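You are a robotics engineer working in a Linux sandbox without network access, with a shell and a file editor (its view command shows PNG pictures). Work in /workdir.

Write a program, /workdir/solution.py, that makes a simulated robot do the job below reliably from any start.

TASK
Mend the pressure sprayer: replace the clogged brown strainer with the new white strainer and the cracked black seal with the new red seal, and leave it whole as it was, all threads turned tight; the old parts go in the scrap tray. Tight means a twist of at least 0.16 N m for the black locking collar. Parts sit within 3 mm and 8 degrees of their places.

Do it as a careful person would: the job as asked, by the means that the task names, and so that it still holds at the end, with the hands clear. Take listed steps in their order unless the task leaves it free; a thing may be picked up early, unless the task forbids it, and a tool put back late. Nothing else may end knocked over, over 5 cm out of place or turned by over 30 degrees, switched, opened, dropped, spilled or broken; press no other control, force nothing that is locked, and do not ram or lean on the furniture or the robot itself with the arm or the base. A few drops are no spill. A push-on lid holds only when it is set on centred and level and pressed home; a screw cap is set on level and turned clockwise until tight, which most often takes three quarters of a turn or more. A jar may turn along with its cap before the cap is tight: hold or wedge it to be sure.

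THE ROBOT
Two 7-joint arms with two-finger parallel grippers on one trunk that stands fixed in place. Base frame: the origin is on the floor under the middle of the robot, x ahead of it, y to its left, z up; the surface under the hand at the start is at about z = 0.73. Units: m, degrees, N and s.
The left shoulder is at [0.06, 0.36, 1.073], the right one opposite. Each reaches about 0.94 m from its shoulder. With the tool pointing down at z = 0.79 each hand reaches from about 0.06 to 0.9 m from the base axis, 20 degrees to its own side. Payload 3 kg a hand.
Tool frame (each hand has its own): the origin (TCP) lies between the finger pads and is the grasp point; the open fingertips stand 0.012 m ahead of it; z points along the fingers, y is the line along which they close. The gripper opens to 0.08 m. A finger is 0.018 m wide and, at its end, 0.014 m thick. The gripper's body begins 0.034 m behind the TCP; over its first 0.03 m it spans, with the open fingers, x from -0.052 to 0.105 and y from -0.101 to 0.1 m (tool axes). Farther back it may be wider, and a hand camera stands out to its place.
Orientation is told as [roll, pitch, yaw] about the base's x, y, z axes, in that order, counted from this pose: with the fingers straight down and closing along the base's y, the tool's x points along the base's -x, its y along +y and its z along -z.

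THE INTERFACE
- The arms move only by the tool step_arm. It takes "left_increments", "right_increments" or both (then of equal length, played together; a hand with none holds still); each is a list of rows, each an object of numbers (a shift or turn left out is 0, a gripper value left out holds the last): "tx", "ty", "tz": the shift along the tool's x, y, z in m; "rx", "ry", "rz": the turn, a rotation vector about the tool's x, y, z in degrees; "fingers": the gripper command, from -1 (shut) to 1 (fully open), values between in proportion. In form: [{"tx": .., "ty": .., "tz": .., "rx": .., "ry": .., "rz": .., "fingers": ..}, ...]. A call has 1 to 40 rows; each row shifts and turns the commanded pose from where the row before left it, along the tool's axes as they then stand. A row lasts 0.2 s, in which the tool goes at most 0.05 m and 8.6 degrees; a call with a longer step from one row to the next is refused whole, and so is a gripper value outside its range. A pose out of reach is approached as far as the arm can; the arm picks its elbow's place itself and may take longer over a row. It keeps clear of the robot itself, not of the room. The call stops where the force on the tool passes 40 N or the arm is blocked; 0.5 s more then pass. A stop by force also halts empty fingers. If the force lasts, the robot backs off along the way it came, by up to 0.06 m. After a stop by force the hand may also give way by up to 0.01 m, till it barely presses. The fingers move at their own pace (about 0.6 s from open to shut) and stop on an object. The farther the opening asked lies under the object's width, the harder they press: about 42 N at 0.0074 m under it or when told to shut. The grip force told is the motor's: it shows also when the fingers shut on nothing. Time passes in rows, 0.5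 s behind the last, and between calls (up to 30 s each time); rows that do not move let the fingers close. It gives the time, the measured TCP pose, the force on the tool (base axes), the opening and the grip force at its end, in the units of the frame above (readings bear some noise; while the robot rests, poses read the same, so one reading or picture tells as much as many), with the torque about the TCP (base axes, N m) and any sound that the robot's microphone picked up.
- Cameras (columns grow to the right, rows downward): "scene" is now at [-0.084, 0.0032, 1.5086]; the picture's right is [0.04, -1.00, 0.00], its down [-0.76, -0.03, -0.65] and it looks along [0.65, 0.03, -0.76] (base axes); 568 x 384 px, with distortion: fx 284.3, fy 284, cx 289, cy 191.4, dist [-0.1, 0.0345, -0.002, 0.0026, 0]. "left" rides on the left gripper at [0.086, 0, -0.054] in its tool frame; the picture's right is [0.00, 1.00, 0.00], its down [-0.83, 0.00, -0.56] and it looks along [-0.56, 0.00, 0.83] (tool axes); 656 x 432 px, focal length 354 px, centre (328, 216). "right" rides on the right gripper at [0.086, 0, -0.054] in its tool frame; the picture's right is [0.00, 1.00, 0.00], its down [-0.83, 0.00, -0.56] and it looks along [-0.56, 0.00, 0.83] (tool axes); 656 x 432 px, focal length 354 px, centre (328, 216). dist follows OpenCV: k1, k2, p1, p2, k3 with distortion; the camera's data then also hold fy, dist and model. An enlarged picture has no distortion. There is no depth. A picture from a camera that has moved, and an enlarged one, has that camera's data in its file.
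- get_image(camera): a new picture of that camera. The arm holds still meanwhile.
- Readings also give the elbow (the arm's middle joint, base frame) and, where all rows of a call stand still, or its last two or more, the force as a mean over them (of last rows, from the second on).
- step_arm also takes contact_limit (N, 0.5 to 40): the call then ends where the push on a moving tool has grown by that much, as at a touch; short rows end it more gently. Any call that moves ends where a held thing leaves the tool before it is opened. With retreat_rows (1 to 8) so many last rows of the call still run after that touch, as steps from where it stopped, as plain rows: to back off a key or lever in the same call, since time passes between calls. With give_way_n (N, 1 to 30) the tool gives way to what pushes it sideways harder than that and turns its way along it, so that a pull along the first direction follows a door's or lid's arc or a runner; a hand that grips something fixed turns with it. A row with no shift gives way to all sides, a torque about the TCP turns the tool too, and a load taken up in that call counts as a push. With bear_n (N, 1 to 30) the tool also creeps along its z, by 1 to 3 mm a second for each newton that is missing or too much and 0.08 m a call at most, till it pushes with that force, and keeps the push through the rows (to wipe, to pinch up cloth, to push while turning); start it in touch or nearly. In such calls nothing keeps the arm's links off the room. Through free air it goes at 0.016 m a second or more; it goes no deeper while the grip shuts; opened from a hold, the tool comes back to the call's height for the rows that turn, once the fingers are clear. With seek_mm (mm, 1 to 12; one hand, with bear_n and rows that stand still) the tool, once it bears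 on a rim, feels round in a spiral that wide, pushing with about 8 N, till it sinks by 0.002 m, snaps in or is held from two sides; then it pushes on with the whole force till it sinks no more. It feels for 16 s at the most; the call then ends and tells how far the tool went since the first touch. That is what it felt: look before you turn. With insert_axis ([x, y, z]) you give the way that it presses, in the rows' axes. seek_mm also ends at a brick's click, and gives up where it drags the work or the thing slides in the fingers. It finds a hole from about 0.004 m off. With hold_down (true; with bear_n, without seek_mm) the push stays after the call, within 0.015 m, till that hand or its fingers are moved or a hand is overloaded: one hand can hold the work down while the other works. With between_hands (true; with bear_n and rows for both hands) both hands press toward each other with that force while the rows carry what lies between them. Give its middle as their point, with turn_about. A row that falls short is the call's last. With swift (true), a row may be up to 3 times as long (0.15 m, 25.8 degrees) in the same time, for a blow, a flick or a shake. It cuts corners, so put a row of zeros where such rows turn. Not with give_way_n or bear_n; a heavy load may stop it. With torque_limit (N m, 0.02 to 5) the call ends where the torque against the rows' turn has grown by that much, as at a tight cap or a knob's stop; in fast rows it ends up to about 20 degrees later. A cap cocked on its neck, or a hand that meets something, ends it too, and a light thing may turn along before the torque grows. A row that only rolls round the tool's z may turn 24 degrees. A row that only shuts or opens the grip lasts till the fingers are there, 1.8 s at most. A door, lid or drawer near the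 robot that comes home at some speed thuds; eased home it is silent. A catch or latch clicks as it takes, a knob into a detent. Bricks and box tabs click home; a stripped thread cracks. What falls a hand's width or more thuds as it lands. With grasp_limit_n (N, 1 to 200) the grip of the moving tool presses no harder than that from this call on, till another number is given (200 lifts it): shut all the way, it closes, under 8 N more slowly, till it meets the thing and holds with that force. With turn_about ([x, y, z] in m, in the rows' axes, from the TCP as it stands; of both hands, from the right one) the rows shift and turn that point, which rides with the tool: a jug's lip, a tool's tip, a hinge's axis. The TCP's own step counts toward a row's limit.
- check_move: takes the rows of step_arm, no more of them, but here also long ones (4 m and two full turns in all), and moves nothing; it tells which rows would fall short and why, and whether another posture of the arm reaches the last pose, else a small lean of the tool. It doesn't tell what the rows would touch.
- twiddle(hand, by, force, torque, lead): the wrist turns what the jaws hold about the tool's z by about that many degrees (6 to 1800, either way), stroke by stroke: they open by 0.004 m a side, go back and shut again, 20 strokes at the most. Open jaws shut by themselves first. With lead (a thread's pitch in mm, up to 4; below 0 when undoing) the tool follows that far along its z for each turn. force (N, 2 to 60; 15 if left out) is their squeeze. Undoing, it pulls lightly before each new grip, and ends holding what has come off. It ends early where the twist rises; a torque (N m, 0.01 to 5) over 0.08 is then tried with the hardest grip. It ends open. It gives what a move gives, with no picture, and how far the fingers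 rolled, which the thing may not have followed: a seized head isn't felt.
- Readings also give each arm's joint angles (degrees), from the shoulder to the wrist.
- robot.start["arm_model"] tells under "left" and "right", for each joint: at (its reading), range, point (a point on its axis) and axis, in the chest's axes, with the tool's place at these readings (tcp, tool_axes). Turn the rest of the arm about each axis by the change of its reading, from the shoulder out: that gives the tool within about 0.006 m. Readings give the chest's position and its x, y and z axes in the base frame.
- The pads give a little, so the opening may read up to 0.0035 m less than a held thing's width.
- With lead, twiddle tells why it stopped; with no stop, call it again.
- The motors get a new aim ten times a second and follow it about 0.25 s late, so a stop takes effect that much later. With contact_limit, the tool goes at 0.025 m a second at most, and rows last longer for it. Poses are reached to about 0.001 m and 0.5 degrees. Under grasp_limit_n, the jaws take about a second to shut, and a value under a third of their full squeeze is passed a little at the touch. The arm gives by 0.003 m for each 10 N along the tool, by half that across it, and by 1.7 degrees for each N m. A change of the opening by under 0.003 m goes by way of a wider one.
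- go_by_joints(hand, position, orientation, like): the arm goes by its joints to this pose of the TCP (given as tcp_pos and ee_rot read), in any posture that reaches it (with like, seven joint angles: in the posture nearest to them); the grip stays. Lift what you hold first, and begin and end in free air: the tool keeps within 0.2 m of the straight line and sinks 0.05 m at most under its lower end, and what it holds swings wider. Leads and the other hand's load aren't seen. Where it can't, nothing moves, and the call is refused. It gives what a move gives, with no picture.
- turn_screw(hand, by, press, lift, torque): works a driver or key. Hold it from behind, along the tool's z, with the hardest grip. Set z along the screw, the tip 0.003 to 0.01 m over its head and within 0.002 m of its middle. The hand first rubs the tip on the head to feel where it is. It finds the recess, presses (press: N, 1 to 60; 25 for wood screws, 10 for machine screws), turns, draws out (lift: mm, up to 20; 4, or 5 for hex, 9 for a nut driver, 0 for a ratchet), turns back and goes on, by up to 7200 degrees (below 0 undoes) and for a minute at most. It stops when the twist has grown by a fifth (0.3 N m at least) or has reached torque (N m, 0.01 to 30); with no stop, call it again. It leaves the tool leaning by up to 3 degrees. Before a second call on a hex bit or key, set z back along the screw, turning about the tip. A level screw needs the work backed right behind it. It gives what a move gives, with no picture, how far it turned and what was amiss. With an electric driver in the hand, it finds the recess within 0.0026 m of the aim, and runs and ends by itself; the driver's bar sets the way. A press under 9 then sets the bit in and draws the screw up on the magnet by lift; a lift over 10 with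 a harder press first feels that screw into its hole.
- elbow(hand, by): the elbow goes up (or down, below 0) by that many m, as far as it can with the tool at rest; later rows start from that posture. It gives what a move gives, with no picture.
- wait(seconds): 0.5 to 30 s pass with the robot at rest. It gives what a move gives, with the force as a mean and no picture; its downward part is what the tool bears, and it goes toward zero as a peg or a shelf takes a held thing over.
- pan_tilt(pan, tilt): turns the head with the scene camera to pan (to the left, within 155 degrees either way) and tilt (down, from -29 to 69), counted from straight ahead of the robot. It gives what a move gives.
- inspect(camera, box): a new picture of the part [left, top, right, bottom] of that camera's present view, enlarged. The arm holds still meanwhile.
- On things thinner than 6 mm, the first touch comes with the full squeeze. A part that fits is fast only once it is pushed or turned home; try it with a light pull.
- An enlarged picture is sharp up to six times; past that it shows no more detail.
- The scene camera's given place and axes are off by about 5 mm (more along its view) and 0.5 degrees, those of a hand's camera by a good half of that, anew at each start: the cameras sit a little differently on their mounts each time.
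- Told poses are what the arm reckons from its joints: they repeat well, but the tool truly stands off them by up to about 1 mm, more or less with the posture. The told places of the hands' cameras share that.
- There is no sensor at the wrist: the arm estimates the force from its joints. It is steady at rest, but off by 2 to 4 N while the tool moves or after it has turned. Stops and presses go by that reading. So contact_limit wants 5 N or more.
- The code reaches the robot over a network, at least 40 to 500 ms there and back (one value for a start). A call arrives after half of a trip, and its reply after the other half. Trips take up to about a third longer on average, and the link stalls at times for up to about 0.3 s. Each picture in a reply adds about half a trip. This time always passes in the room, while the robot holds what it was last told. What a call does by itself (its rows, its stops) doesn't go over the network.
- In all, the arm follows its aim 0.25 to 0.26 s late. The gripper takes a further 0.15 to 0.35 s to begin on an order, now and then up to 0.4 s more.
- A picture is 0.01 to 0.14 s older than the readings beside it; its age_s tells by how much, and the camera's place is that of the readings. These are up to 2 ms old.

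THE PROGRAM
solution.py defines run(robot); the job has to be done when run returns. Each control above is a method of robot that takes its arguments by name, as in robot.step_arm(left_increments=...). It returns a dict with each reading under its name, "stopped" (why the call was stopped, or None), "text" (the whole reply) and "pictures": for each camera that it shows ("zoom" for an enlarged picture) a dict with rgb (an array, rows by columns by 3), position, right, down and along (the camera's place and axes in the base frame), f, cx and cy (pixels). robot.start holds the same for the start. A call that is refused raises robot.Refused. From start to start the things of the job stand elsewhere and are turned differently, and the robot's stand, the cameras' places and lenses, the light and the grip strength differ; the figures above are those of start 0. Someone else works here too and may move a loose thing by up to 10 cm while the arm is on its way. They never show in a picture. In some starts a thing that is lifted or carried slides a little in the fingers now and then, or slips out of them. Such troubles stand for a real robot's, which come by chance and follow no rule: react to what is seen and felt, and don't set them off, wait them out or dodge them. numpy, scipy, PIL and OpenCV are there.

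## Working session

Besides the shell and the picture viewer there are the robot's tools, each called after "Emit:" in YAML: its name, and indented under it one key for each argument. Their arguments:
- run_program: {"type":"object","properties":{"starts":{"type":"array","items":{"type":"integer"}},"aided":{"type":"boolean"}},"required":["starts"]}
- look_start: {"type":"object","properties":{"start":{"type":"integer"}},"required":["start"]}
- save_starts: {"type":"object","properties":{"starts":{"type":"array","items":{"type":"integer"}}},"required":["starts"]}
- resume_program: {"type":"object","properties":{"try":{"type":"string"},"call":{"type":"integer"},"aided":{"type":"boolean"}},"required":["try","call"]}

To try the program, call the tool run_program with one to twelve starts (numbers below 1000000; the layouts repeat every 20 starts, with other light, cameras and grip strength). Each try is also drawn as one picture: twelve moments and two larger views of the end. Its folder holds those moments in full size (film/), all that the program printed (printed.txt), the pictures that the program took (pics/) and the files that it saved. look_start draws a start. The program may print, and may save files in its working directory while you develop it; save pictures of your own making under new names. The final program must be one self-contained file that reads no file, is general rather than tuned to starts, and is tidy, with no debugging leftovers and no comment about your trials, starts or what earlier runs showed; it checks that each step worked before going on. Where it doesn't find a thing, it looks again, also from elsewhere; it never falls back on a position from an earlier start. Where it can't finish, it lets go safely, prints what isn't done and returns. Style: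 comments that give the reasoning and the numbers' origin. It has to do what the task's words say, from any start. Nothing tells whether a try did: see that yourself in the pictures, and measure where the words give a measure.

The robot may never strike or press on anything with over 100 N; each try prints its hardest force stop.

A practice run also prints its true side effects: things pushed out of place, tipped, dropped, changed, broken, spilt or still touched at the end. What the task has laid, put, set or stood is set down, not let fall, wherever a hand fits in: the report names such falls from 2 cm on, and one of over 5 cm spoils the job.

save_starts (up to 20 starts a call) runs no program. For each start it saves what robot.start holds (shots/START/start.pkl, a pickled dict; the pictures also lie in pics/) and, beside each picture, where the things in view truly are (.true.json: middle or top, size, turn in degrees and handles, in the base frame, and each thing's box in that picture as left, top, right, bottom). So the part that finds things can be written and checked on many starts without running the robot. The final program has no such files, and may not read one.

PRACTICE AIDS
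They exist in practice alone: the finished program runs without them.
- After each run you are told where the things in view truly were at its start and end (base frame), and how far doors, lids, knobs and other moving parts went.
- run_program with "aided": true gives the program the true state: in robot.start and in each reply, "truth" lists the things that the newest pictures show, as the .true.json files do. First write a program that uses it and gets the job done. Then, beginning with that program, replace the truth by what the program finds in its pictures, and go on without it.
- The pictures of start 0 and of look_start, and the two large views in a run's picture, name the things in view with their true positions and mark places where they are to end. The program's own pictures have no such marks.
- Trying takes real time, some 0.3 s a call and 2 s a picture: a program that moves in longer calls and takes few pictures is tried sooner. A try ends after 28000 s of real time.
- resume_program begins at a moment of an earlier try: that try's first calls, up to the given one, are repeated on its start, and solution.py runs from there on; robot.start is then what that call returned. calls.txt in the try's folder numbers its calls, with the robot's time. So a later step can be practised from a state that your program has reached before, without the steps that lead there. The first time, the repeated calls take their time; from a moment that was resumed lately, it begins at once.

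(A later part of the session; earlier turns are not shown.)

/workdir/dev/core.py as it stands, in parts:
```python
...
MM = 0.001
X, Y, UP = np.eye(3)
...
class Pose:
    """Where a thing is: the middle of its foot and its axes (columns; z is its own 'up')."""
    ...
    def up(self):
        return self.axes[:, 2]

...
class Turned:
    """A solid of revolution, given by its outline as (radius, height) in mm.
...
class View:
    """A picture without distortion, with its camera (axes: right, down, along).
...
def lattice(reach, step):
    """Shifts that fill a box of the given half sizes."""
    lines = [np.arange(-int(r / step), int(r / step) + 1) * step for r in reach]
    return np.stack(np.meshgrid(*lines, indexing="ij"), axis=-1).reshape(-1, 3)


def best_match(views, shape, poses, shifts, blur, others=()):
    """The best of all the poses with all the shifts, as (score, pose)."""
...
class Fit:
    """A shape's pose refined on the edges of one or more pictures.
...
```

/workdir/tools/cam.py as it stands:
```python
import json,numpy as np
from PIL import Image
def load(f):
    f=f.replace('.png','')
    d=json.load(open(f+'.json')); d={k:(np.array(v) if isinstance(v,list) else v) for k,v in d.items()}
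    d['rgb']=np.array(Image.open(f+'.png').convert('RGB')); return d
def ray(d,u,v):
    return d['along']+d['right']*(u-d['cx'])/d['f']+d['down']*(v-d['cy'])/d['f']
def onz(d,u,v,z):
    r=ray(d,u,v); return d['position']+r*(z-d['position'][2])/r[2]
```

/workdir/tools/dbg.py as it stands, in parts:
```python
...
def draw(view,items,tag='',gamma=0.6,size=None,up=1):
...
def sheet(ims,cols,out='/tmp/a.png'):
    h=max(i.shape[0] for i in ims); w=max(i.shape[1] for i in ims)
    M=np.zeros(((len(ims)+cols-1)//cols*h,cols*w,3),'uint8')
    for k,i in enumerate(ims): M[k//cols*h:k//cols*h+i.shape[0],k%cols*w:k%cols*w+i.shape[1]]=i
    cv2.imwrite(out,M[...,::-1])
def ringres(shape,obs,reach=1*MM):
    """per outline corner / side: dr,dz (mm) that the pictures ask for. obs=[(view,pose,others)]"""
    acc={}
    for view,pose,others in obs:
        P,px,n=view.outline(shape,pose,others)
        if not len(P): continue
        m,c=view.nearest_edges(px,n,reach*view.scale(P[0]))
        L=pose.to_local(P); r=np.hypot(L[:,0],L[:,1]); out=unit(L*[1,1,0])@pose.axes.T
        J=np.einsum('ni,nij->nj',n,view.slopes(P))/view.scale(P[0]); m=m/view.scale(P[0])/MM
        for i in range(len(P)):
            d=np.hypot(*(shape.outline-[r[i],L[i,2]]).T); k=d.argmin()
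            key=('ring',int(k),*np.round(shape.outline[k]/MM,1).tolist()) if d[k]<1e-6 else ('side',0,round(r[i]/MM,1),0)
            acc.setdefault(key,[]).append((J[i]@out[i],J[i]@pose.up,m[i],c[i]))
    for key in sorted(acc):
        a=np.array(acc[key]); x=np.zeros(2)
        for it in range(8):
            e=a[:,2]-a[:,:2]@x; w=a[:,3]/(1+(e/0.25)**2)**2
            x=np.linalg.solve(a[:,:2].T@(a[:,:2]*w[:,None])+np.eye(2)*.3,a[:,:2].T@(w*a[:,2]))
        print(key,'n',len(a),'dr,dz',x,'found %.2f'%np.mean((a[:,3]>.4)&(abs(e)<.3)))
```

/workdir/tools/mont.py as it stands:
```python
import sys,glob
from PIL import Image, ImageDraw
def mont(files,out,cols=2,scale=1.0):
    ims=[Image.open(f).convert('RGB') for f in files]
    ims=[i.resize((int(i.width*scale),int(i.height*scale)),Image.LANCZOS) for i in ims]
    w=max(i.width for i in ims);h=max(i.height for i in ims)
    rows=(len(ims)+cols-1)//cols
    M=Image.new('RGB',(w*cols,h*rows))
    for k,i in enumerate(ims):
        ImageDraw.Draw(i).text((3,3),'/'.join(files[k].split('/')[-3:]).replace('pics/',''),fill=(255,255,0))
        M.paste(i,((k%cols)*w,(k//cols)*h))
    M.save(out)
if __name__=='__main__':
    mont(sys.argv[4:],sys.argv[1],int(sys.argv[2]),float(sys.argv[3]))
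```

View /tmp/a.png

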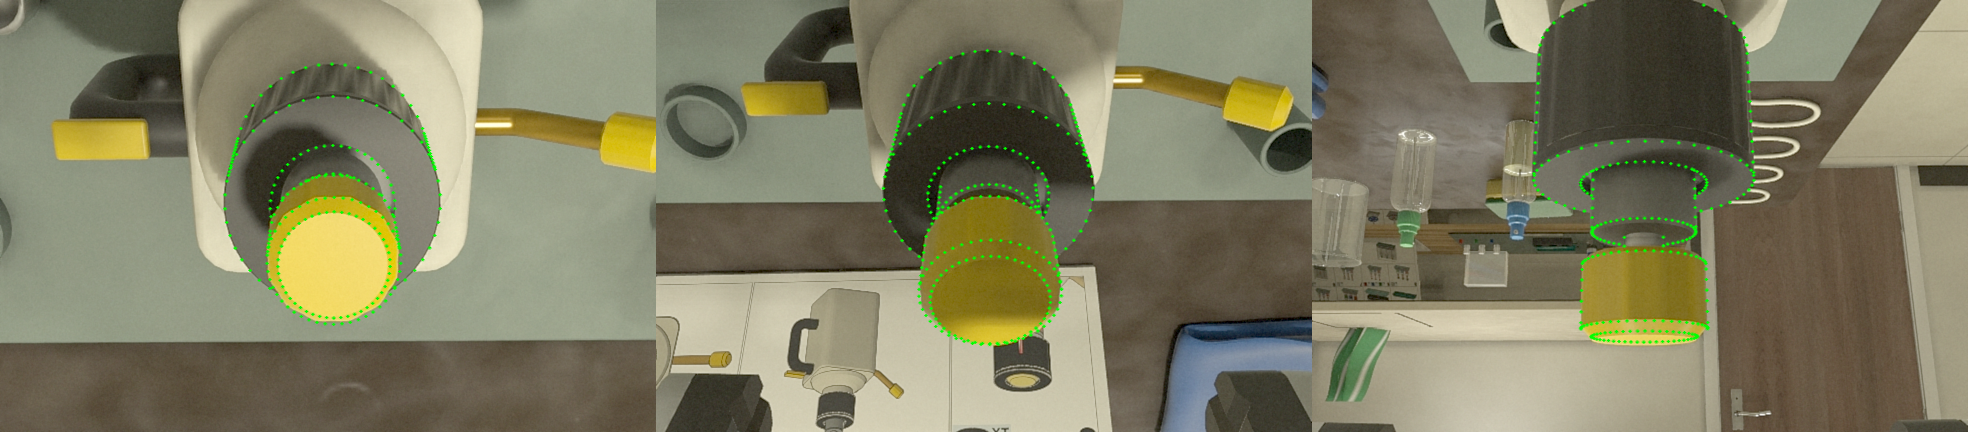

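```bash
cd /workdir && cat > /tmp/t2.py <<'E'
from dbg import *
ims=[]
for s in (7,18):
    d=pickle.load(open(f'runs/009_start{s}/data.pkl','rb'))
    print([(e['tag'],e['h']) for e in d['D']])
    for e in d['D']:
        if e['tag'] in ('wide','rightside','sA','sB','sC','sD'):
            ims.append(draw(View(e['pic']),[],f"{s} {e['tag']}",gamma=1))
sheet(ims,3)
E
./py /tmp/t2.py
```

```text
[('wide', 'scene'), ('rightside', 'scene'), ('top', 'scene'), ('far0', 'right'), ('s_far0', 'right'), ('n0', 'right'), ('n90', 'right'), ('n180', 'right'), ('far180', 'right'), ('s_far180', 'right'), ('far90', 'right'), ('s_far90', 'right'), ('tilt', 'right'), ('sA', 'right'), ('sB', 'right'), ('sC', 'right'), ('sD', 'right'), ('new white strainer', 'right'), ('new red seal', 'right'), ('far0', 'left'), ('s_far0', 'left'), ('n0', 'left'), ('n90', 'left'), ('n180', 'left'), ('far180', 'left'), ('s_far180', 'left'), ('far90', 'left'), ('s_far90', 'left'), ('tilt', 'left')]
[('wide', 'scene'), ('rightside', 'scene'), ('top', 'scene'), ('far0', 'right'), ('s_far0', 'right'), ('n0', 'right'), ('n90', 'right'), ('n180', 'right'), ('far180', 'right'), ('s_far180', 'right'), ('far90', 'right'), ('s_far90', 'right'), ('tilt', 'right'), ('sA', 'right'), ('sB', 'right'), ('sC', 'right'), ('sD', 'right'), ('new white strainer', 'right'), ('new red seal', 'right'), ('far0', 'left'), ('s_far0', 'left'), ('n0', 'left'), ('n90', 'left'), ('n180', 'left'), ('far180', 'left'), ('s_far180', 'left'), ('far90', 'left'), ('s_far90', 'left'), ('tilt', 'left')]
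```

View /tmp/a.png

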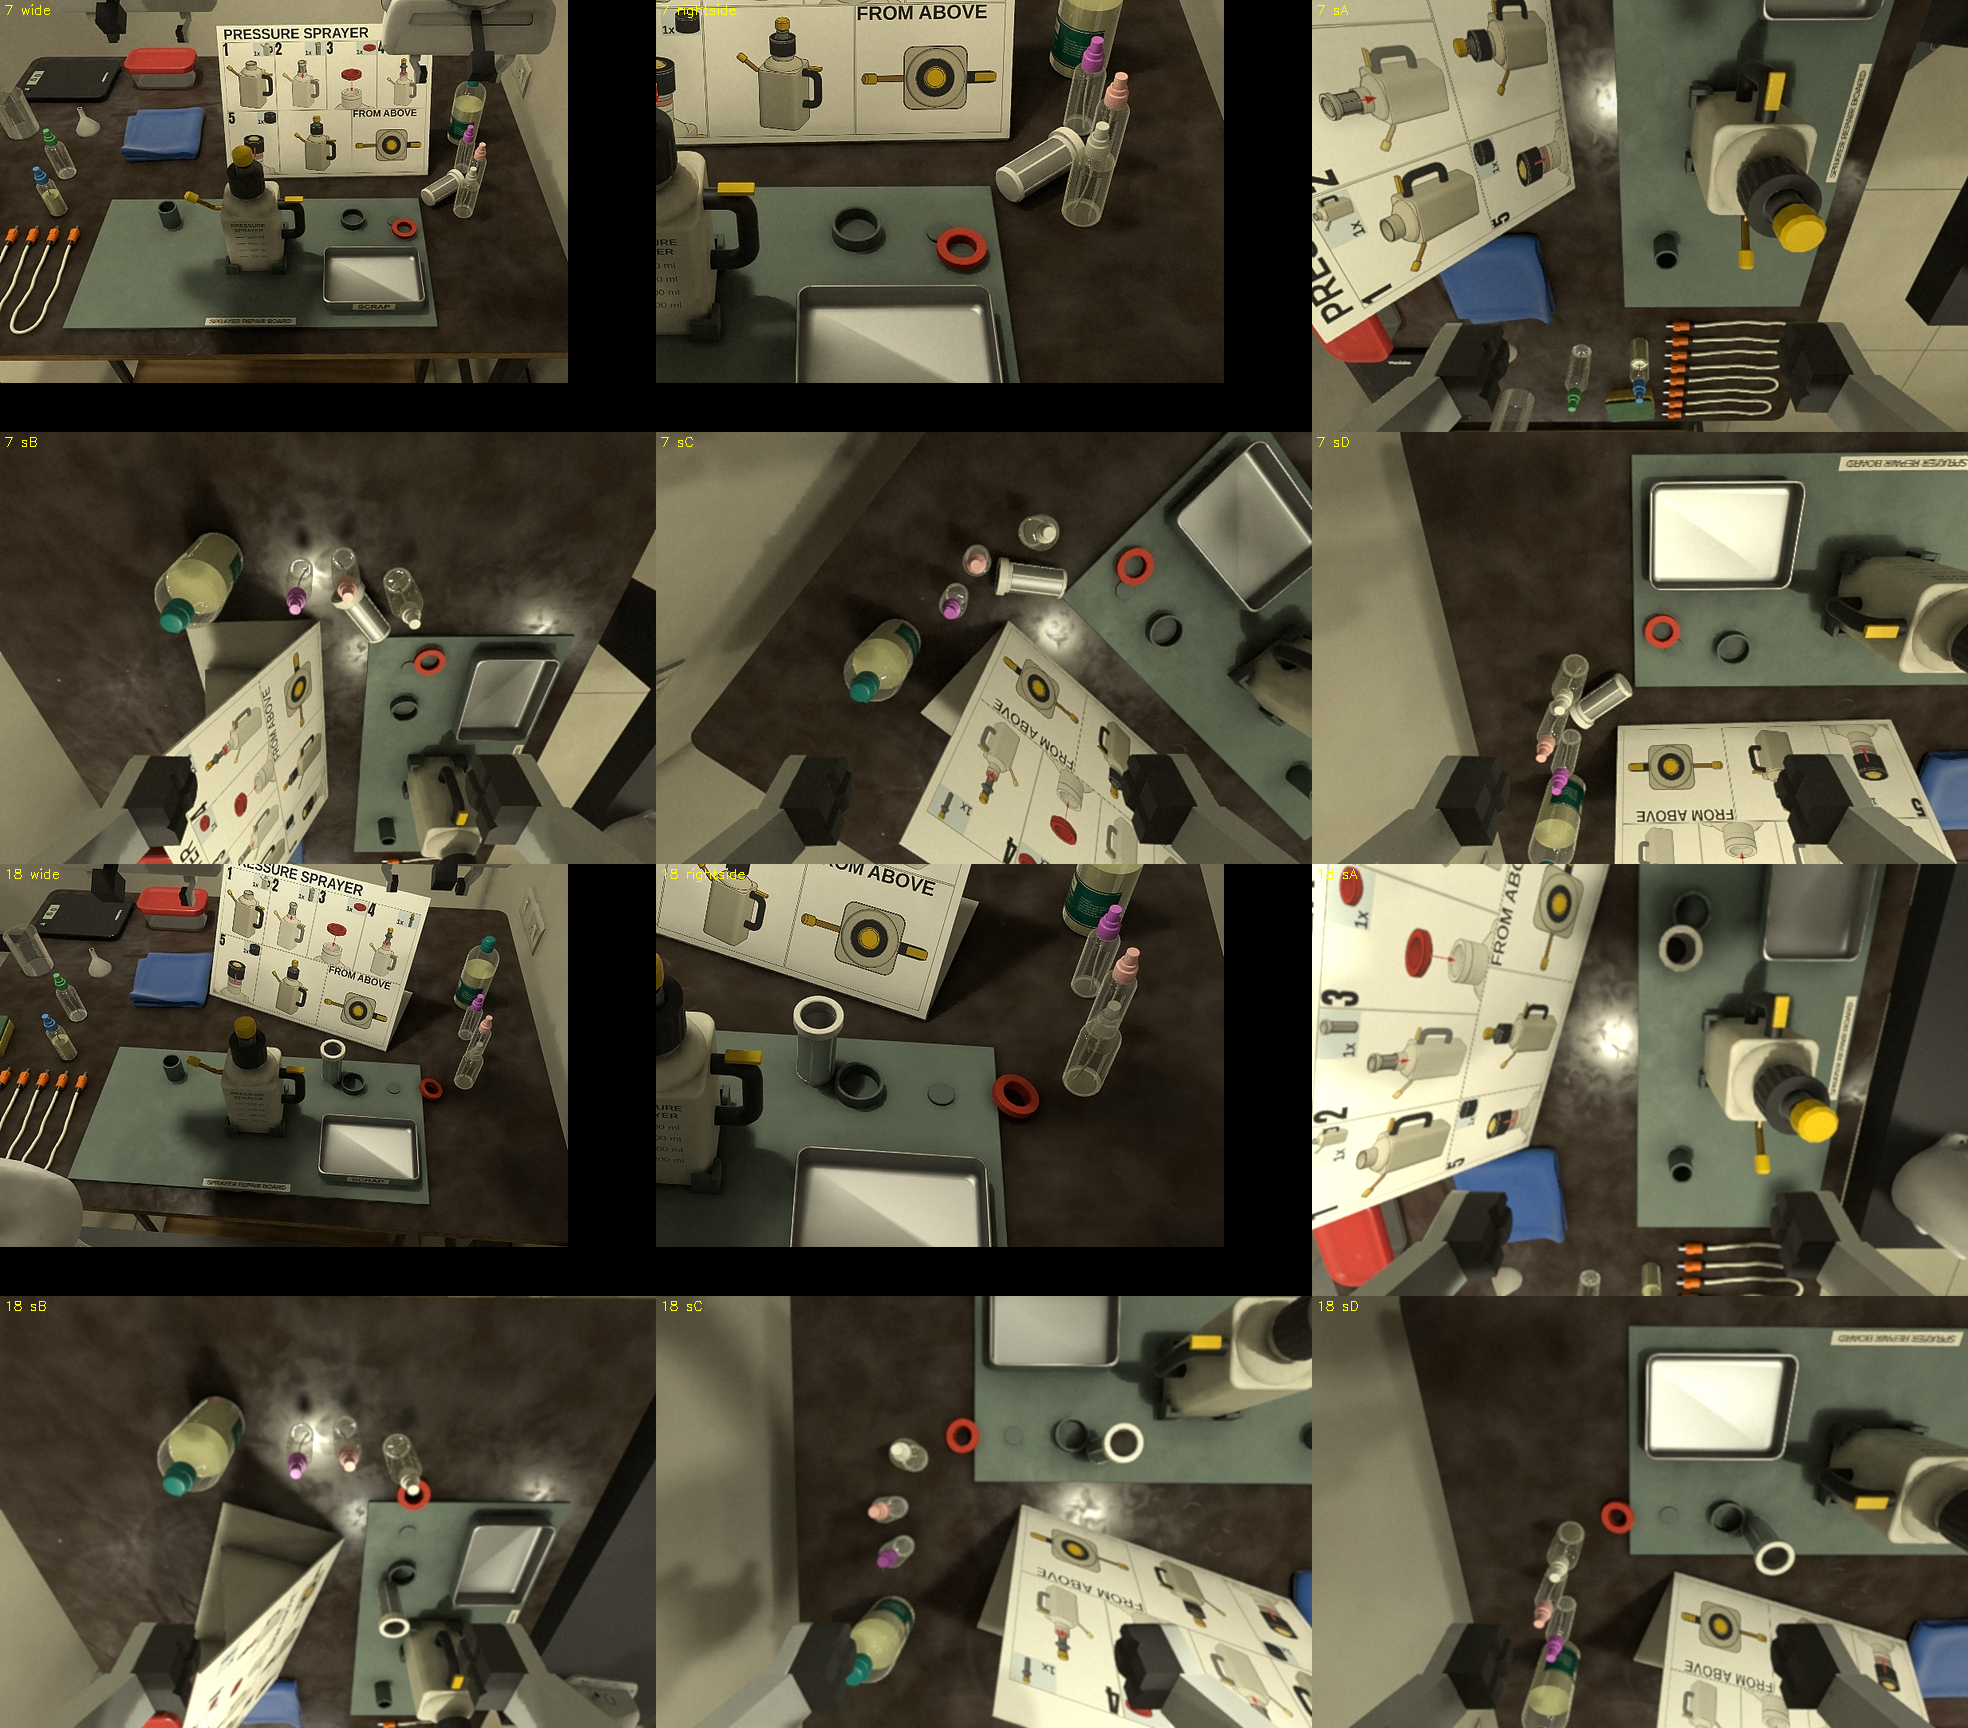

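```bash
cd /workdir
ls runs/007_start0/pics/*.png | tr '\n' ' ' | sed 's#runs/007_start0/pics/##g'; echo; ls runs/006_start0/pics/*.png | tr '\n' ' ' | sed 's#runs/006_start0/pics/##g'
P=runs/007_start0/pics; Q=runs/006_start0/pics
python3 tools/mont.py /tmp/a.png 3 1 $P/156*.png $P/144*.png $P/162*.png $P/171*.png $P/179*.png $P/188*.png $Q/090*.png $Q/075*.png $P/201*.png
```

```text
096_zoom.png 100_zoom.png 105_zoom.png 111_zoom.png 113_right.png 120_right.png 124_zoom.png 128_right.png 131_left.png 132_zoom.png 134_left.png 141_right.png 144_zoom.png 147_zoom.png 153_right.png 154_zoom.png 156_zoom.png 162_zoom.png 166_zoom.png 171_zoom.png 172_zoom.png 173_left.png 179_zoom.png 188_zoom.png 201_zoom.png 
000_left.png 000_right.png 000_scene.png 065_left.png 066_zoom.png 074_left.png 075_zoom.png 079_left.png 080_zoom.png 084_left.png 086_left.png 087_zoom.png 090_zoom.png 091_zoom.png 094_right.png 095_zoom.png 
```

View /tmp/a.png

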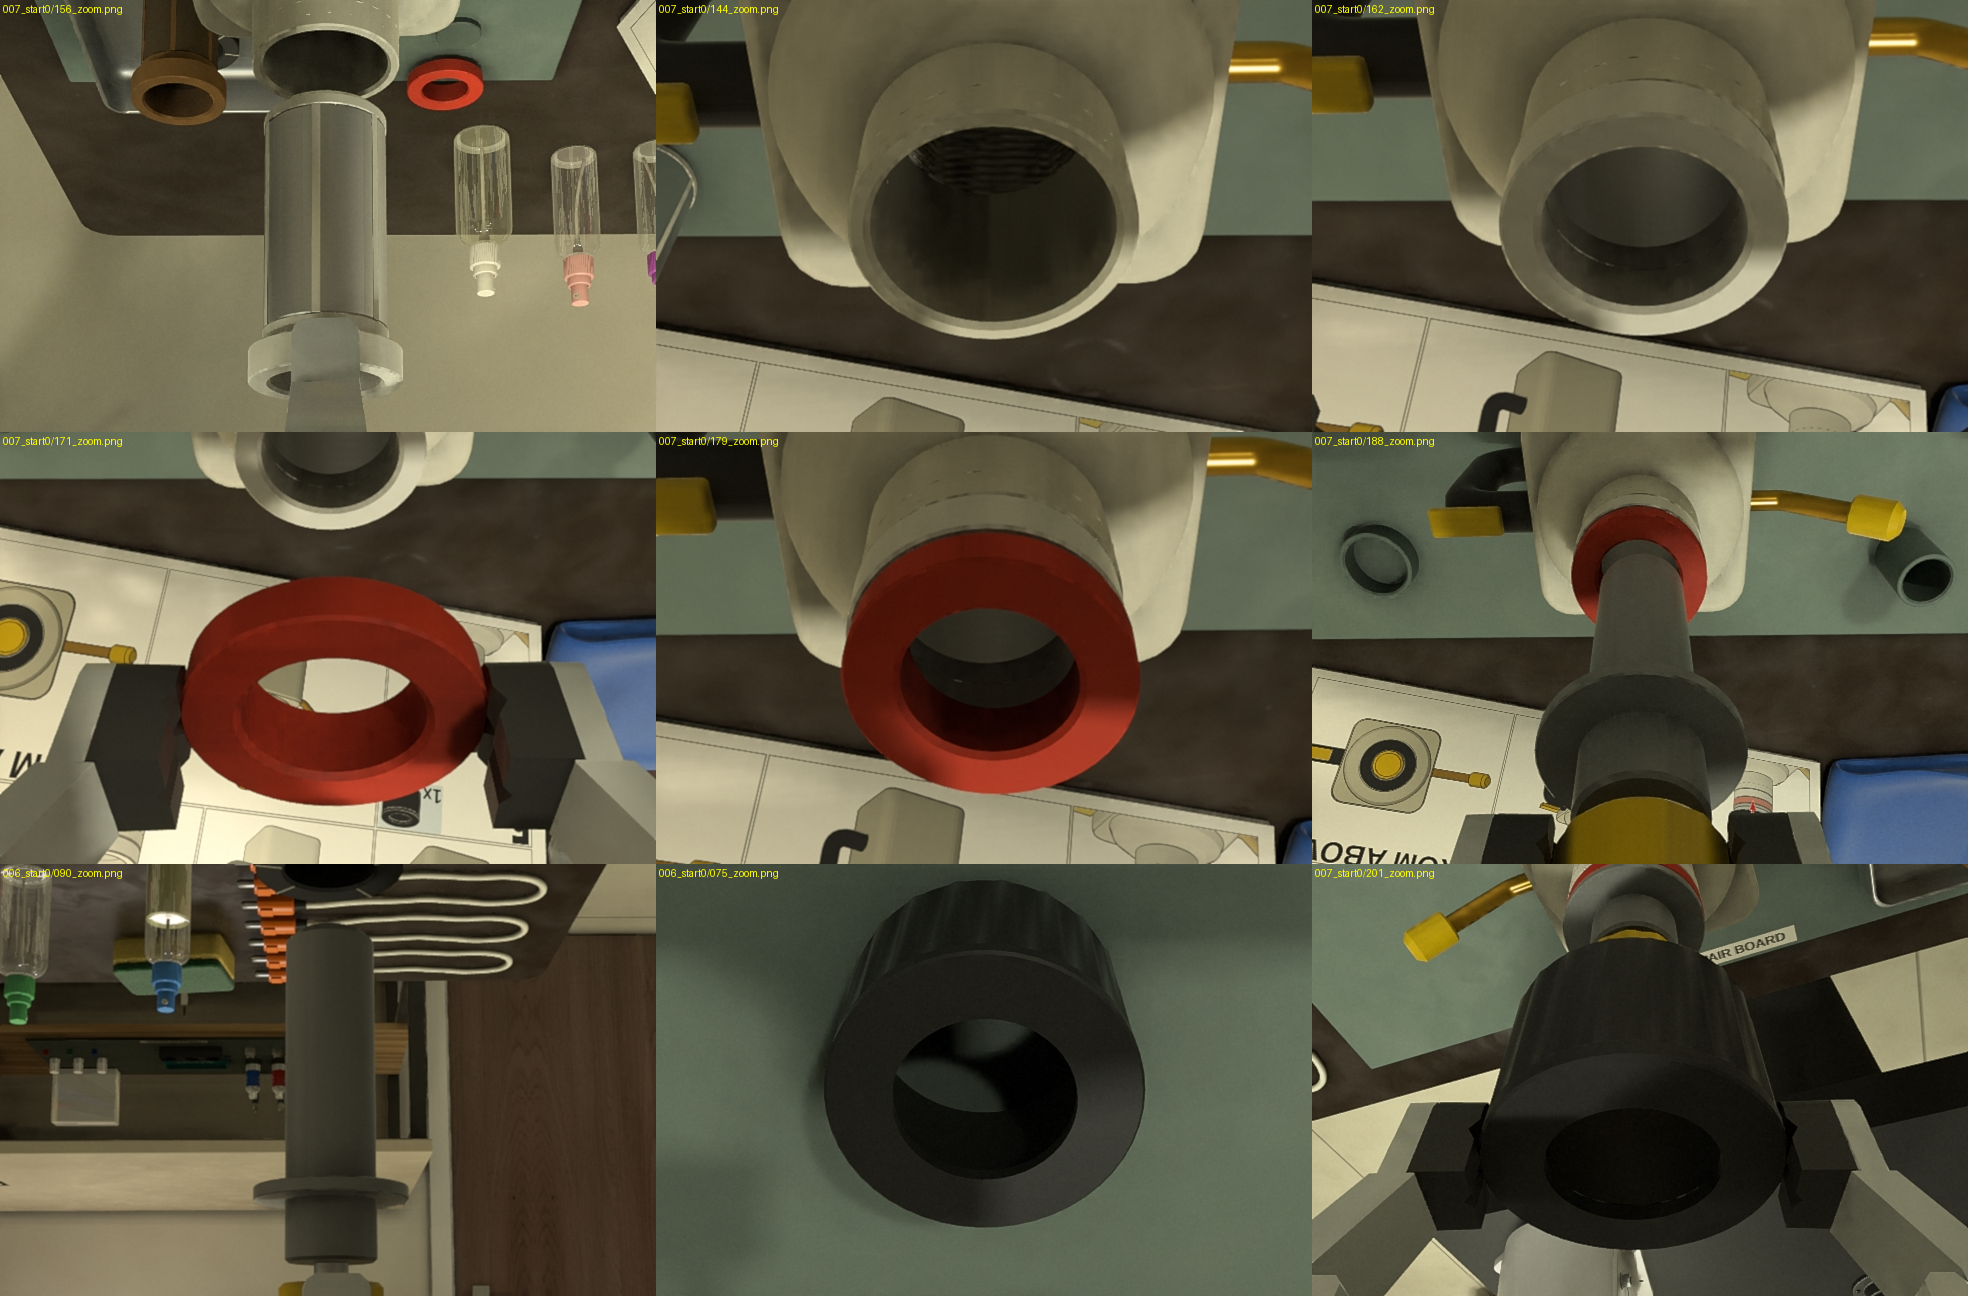

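```bash
cd /workdir && cat > src/b_shapes.py <<'E'
# ---------------------------------------------------------------------------- the things
NECK = Turned([(0, -20), (23, -20), (23, 0), (21.5, 0), (20, -1.5), (20, -19), (0, -19)], faint=(1, 5))
STRAINER = Turned([(0, 0), (17, 0), (18.5, 1.5), (18.5, 75), (23, 75), (23, 85), (17, 85), (17, 2), (0, 2)], faint=(3, 7))
SEAL = Turned([(14, 0), (16, 0), (16, 4), (23, 4), (23, 12), (15, 12), (14, 11)], faint=(2,))
KNOB = [(13.7, 96.5), (5, 96.5), (5, 107), (15.7, 107.5), (15.7, 124), (12.9, 126), (0, 126)]
PUMP = Turned([(0, 0), (11.5, 0), (13.5, 2), (13.5, 78), (23, 78), (23, 81), (13.7, 81)] + KNOB, faint=(3, 6, 8, 9))
COLLAR = Turned([(24.5, 0), (28.5, 0), (28.5, 37), (16.8, 37), (16.8, 32), (24.5, 32)], faint=(4, 5))
HEAD = Turned([(0, -11), (23, -11), (23, 0), (28.5, 0), (28.5, 37.3), (16.8, 37.3), (16.8, 32), (13.75, 32), (13.75, 50), (5, 50), (5, 57), (14, 57), (15.7, 58.5), (15.7, 74.3), (12.9, 77), (0, 77)], faint=(1, 2, 6, 7, 9, 10, 11))

E
python3 - <<'E'
import json
for t in json.load(open('/workdir/shots/0/pics/000_scene.true.json')) if True else []:
    print(t) if isinstance(t,dict) and any(k in t['name'] for k in ('strainer','seal','pump','collar','tank','tray','board')) else None
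E
cat > /tmp/t3.py <<'E'
from dbg import *
T={t['name']:t for t in json.load(open('shots/0/pics/000_scene.true.json'))}
N=np.r_[T['black locking collar']['centre'][:2],0]
P='runs/007_start0/pics/%03d_zoom';Q='runs/006_start0/pics/%03d_zoom'
def tcp(v):
    c=v.told; R=np.column_stack([-0.827*c.axes[:,1]-0.5625*c.axes[:,2],c.axes[:,0],-0.5625*c.axes[:,1]+0.827*c.axes[:,2]]); return c.foot-R@[0.086,0,-0.054]
ims=[]
for name,shape,cases in (('neck',NECK,[(P%144,.914),(P%156,.914)]),
  ('strainer',STRAINER,[(P%156,(.94,.02)),(P%132,(.94,.02)),(P%154,'h.089'),(P%147,np.array(T['new white strainer']['centre'])-UP*.0425)]),
  ('seal',SEAL,[(P%171,'h.017'),(P%172,'h.017'),(P%179,.922),(P%166,np.array(T['new red seal']['centre'])-UP*.006)]),
  ('pump',PUMP,[(Q%90,(.95,.02)),(P%188,'h.117'),(P%100,'h.117')]),
  ('collar',COLLAR,[(Q%75,N+[-.055,.21,.738]),(P%201,'h.041')])):
    obs=[]
    for f,z in cases:
        v=View(load(f)); r=[.01,.01,.01]
        if isinstance(z,str): p=tcp(v)-UP*float(z[1:])
        elif isinstance(z,tuple): p=N+UP*z[0]; r[2]=z[1]
        elif np.ndim(z): p=z; r=[.03,.03,.005]
        else: p=N+UP*z
        sc,p=best_match([v],shape,[Pose(p)],lattice(r,1.5*MM),.8*MM)
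        F=Fit([v],shape,p,0.01,3); obs.append((v,F.pose,()))
        print(name,f[-8:],'%.2f %.2f'%(sc,F.share),(F.pose.foot-N)/MM,np.degrees(F.pose.up[:2]))
        if len(obs)<3: ims.append(draw(v,[(shape,F.pose)],f[-8:]))
    ringres(shape,obs,1.5*MM)
del ims[1]
sheet(ims,3)
E
sed -i "s/round(r\[i\]\/MM,1),0)/float(round(r[i]\/MM,1)),0)/" tools/dbg.py; ./py /tmp/t3.py
```

```text
Traceback (most recent call last):
  File "/tmp/t3.py", line 2, in <module>
    T={t['name']:t for t in json.load(open('shots/0/pics/000_scene.true.json'))}
       ~^^^^^^^^
TypeError: string indices must be integers, not 'str'
```

View /tmp/a.png

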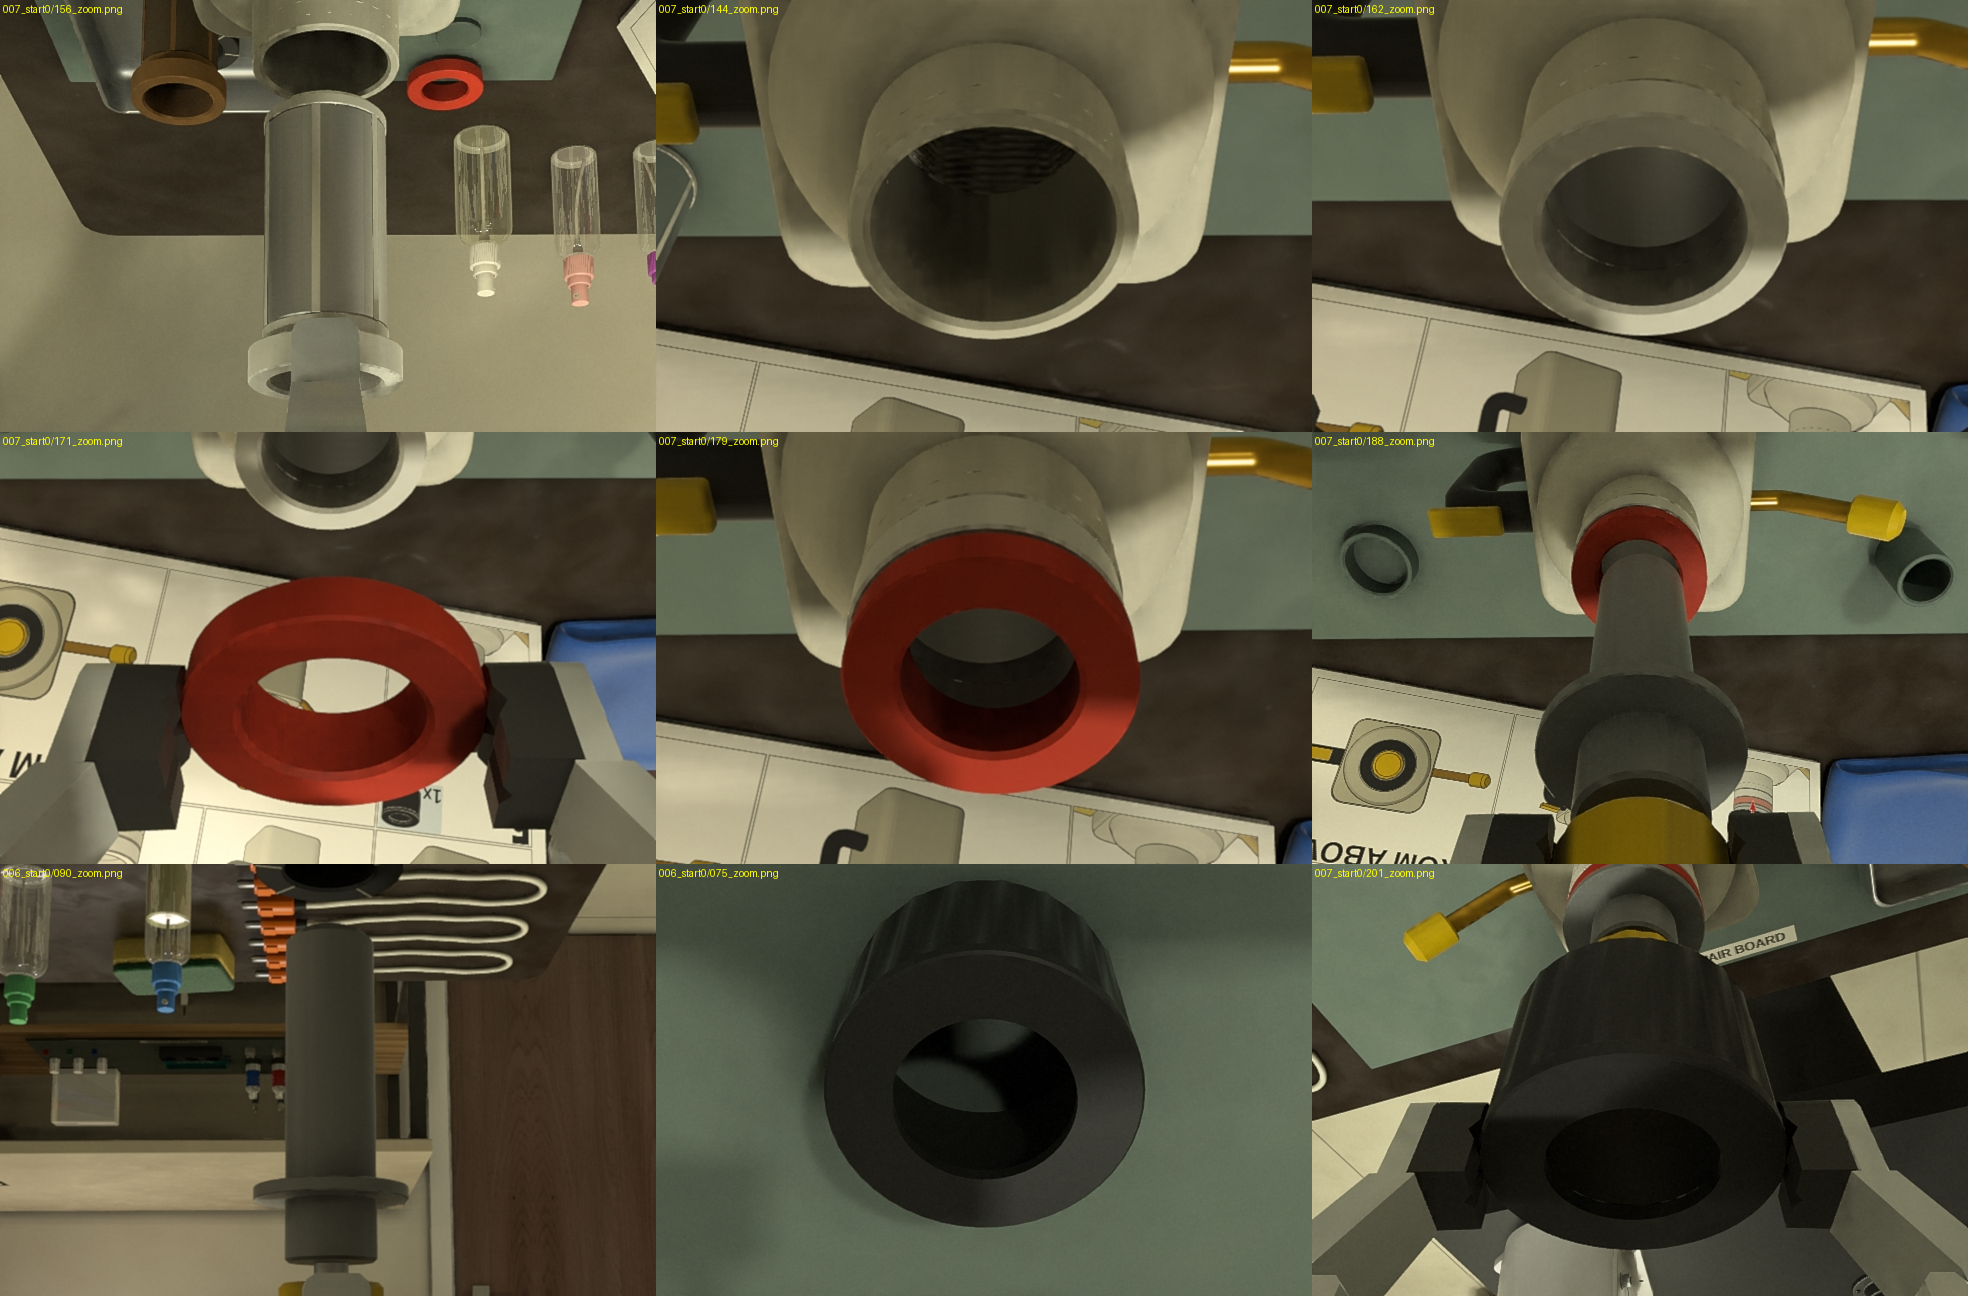

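```bash
cd /workdir && cat >> tools/dbg.py <<'E'
def truth(s):
    T={}
    for f in glob.glob(f'/workdir/shots/{s%20}/pics/*.true.json'):
        d=json.load(open(f))
        for v in d.values():
            if isinstance(v,list):
                for t in v:
                    if isinstance(t,dict): T[t['name']]=t
    return T
E
sed -i "s/^T={t.*/T=truth(0); print({k:v.get('size') for k,v in T.items() if any(w in k for w in ('strainer','seal','pump','collar','tank','tray','board'))})/" /tmp/t3.py; ./py /tmp/t3.py
```

```text
{'new white strainer': [0.046, 0.046, 0.085], 'new red seal': [0.046, 0.046, 0.012], 'yellow-handled air pump': [0.046, 0.046, 0.126], 'black locking collar': [0.057, 0.057, 0.037], 'scrap tray': [0.164, 0.114], 'pressure sprayer tank': [0.199, 0.092, 0.176]}
neck 144_zoom 0.52 0.57 [  1.87   2.09 911.66] [0.59 0.21]
neck 156_zoom 0.53 0.57 [ -1.22 -12.   904.91] [ 0.11 -0.26]
('ring', 2, 23.0, 0.0) n 96 dr,dz [ 0.25 -0.27] found 0.57
('ring', 3, 21.5, 0.0) n 96 dr,dz [-0.5  -0.31] found 0.54
('ring', 4, 20.0, -1.5) n 83 dr,dz [-0.02  0.  ] found 0.89
('side', 0, 23.0, 0) n 28 dr,dz [0.56 0.  ] found 0.89
strainer 156_zoom 0.45 0.64 [ -0.96  -2.75 927.03] [ 0.14 -0.79]
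strainer 132_zoom 0.49 0.67 [ -1.19  -4.12 926.58] [ 0.35 -0.8 ]
strainer 154_zoom 0.49 0.65 [ -0.97   1.06 930.1 ] [ 0.27 -0.04]
strainer 147_zoom 0.65 0.74 [ 109.43 -130.19  738.03] [ 0.05 -0.  ]
('ring', 1, 17.0, 0.0) n 30 dr,dz [-0.26 -0.14] found 0.80
('ring', 2, 18.5, 1.5) n 88 dr,dz [0.05 0.1 ] found 0.66
('ring', 4, 23.0, 75.0) n 87 dr,dz [-0.25  0.12] found 0.62
('ring', 5, 23.0, 85.0) n 192 dr,dz [ 0.01 -0.16] found 0.57
('ring', 6, 17.0, 85.0) n 192 dr,dz [0.33 0.27] found 0.32
('side', 0, 18.5, 0) n 172 dr,dz [0.08 0.  ] found 0.80
('side', 0, 23.0, 0) n 32 dr,dz [ 0.05 -0.  ] found 0.88
seal 171_zoom 0.56 0.94 [  1.38   1.61 982.35] [-0.39  0.05]
seal 172_zoom 0.00 0.00 [  -9.29  202.37 1095.08] [0. 0.]
seal 179_zoom 0.60 0.91 [  1.4    2.37 920.91] [-2.75 -3.28]
seal 166_zoom 0.77 0.99 [  70.53 -296.88  736.96] [-0.28  0.68]
('ring', 0, 14.0, 0.0) n 63 dr,dz [0.05 0.04] found 0.95
('ring', 3, 23.0, 4.0) n 61 dr,dz [0.08 0.11] found 0.77
('ring', 4, 23.0, 12.0) n 144 dr,dz [-0.15 -0.03] found 0.74
('ring', 5, 15.0, 12.0) n 144 dr,dz [ 0.07 -0.01] found 0.70
('ring', 6, 14.0, 11.0) n 135 dr,dz [ 0.01 -0.07] found 0.97
('side', 0, 23.0, 0) n 18 dr,dz [ 0.07 -0.  ] found 0.83
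pump 090_zoom 0.36 0.55 [ -0.92   2.02 953.68] [-0.25 -0.46]
pump 188_zoom 0.47 0.77 [ -0.17   0.23 933.99] [0.31 0.23]
pump 100_zoom 0.44 0.94 [ 70.75 175.17 787.47] [0.37 0.21]
('ring', 1, 11.5, 0.0) n 17 dr,dz [-0.   -0.08] found 0.76
('ring', 2, 13.5, 2.0) n 65 dr,dz [0.06 0.2 ] found 0.82
('ring', 4, 23.0, 78.0) n 58 dr,dz [ 0.04 -0.1 ] found 0.78
('ring', 5, 23.0, 81.0) n 85 dr,dz [-0.11  0.17] found 0.46
('ring', 7, 13.7, 96.5) n 69 dr,dz [ 0.04 -0.07] found 0.17
('ring', 10, 15.7, 107.5) n 44 dr,dz [-0.31 -0.47] found 0.30
('side', 0, 5.0, 0) n 8 dr,dz [0.03 0.  ] found 0.12
('side', 0, 13.5, 0) n 118 dr,dz [0.09 0.  ] found 0.77
('side', 0, 13.7, 0) n 24 dr,dz [-0.01  0.  ] found 0.54
('side', 0, 15.7, 0) n 2 dr,dz [-0.08  0.  ] found 0.50
('side', 0, 23.0, 0) n 8 dr,dz [-0.17 -0.  ] found 0.50
collar 075_zoom 0.66 0.92 [-54.97 210.16 731.47] [-0.25 -0.12]
collar 201_zoom 0.56 0.91 [ -0.18   1.52 980.4 ] [-0.28  0.28]
('ring', 0, 24.5, 0.0) n 15 dr,dz [-0.04 -0.01] found 0.93
('ring', 1, 28.5, 0.0) n 38 dr,dz [-0.07 -0.09] found 0.92
('ring', 2, 28.5, 37.0) n 96 dr,dz [ 0.12 -0.13] found 0.76
('ring', 3, 16.8, 37.0) n 96 dr,dz [-0.06  0.06] found 0.88
('side', 0, 28.5, 0) n 52 dr,dz [0.1 0. ] found 0.79
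```

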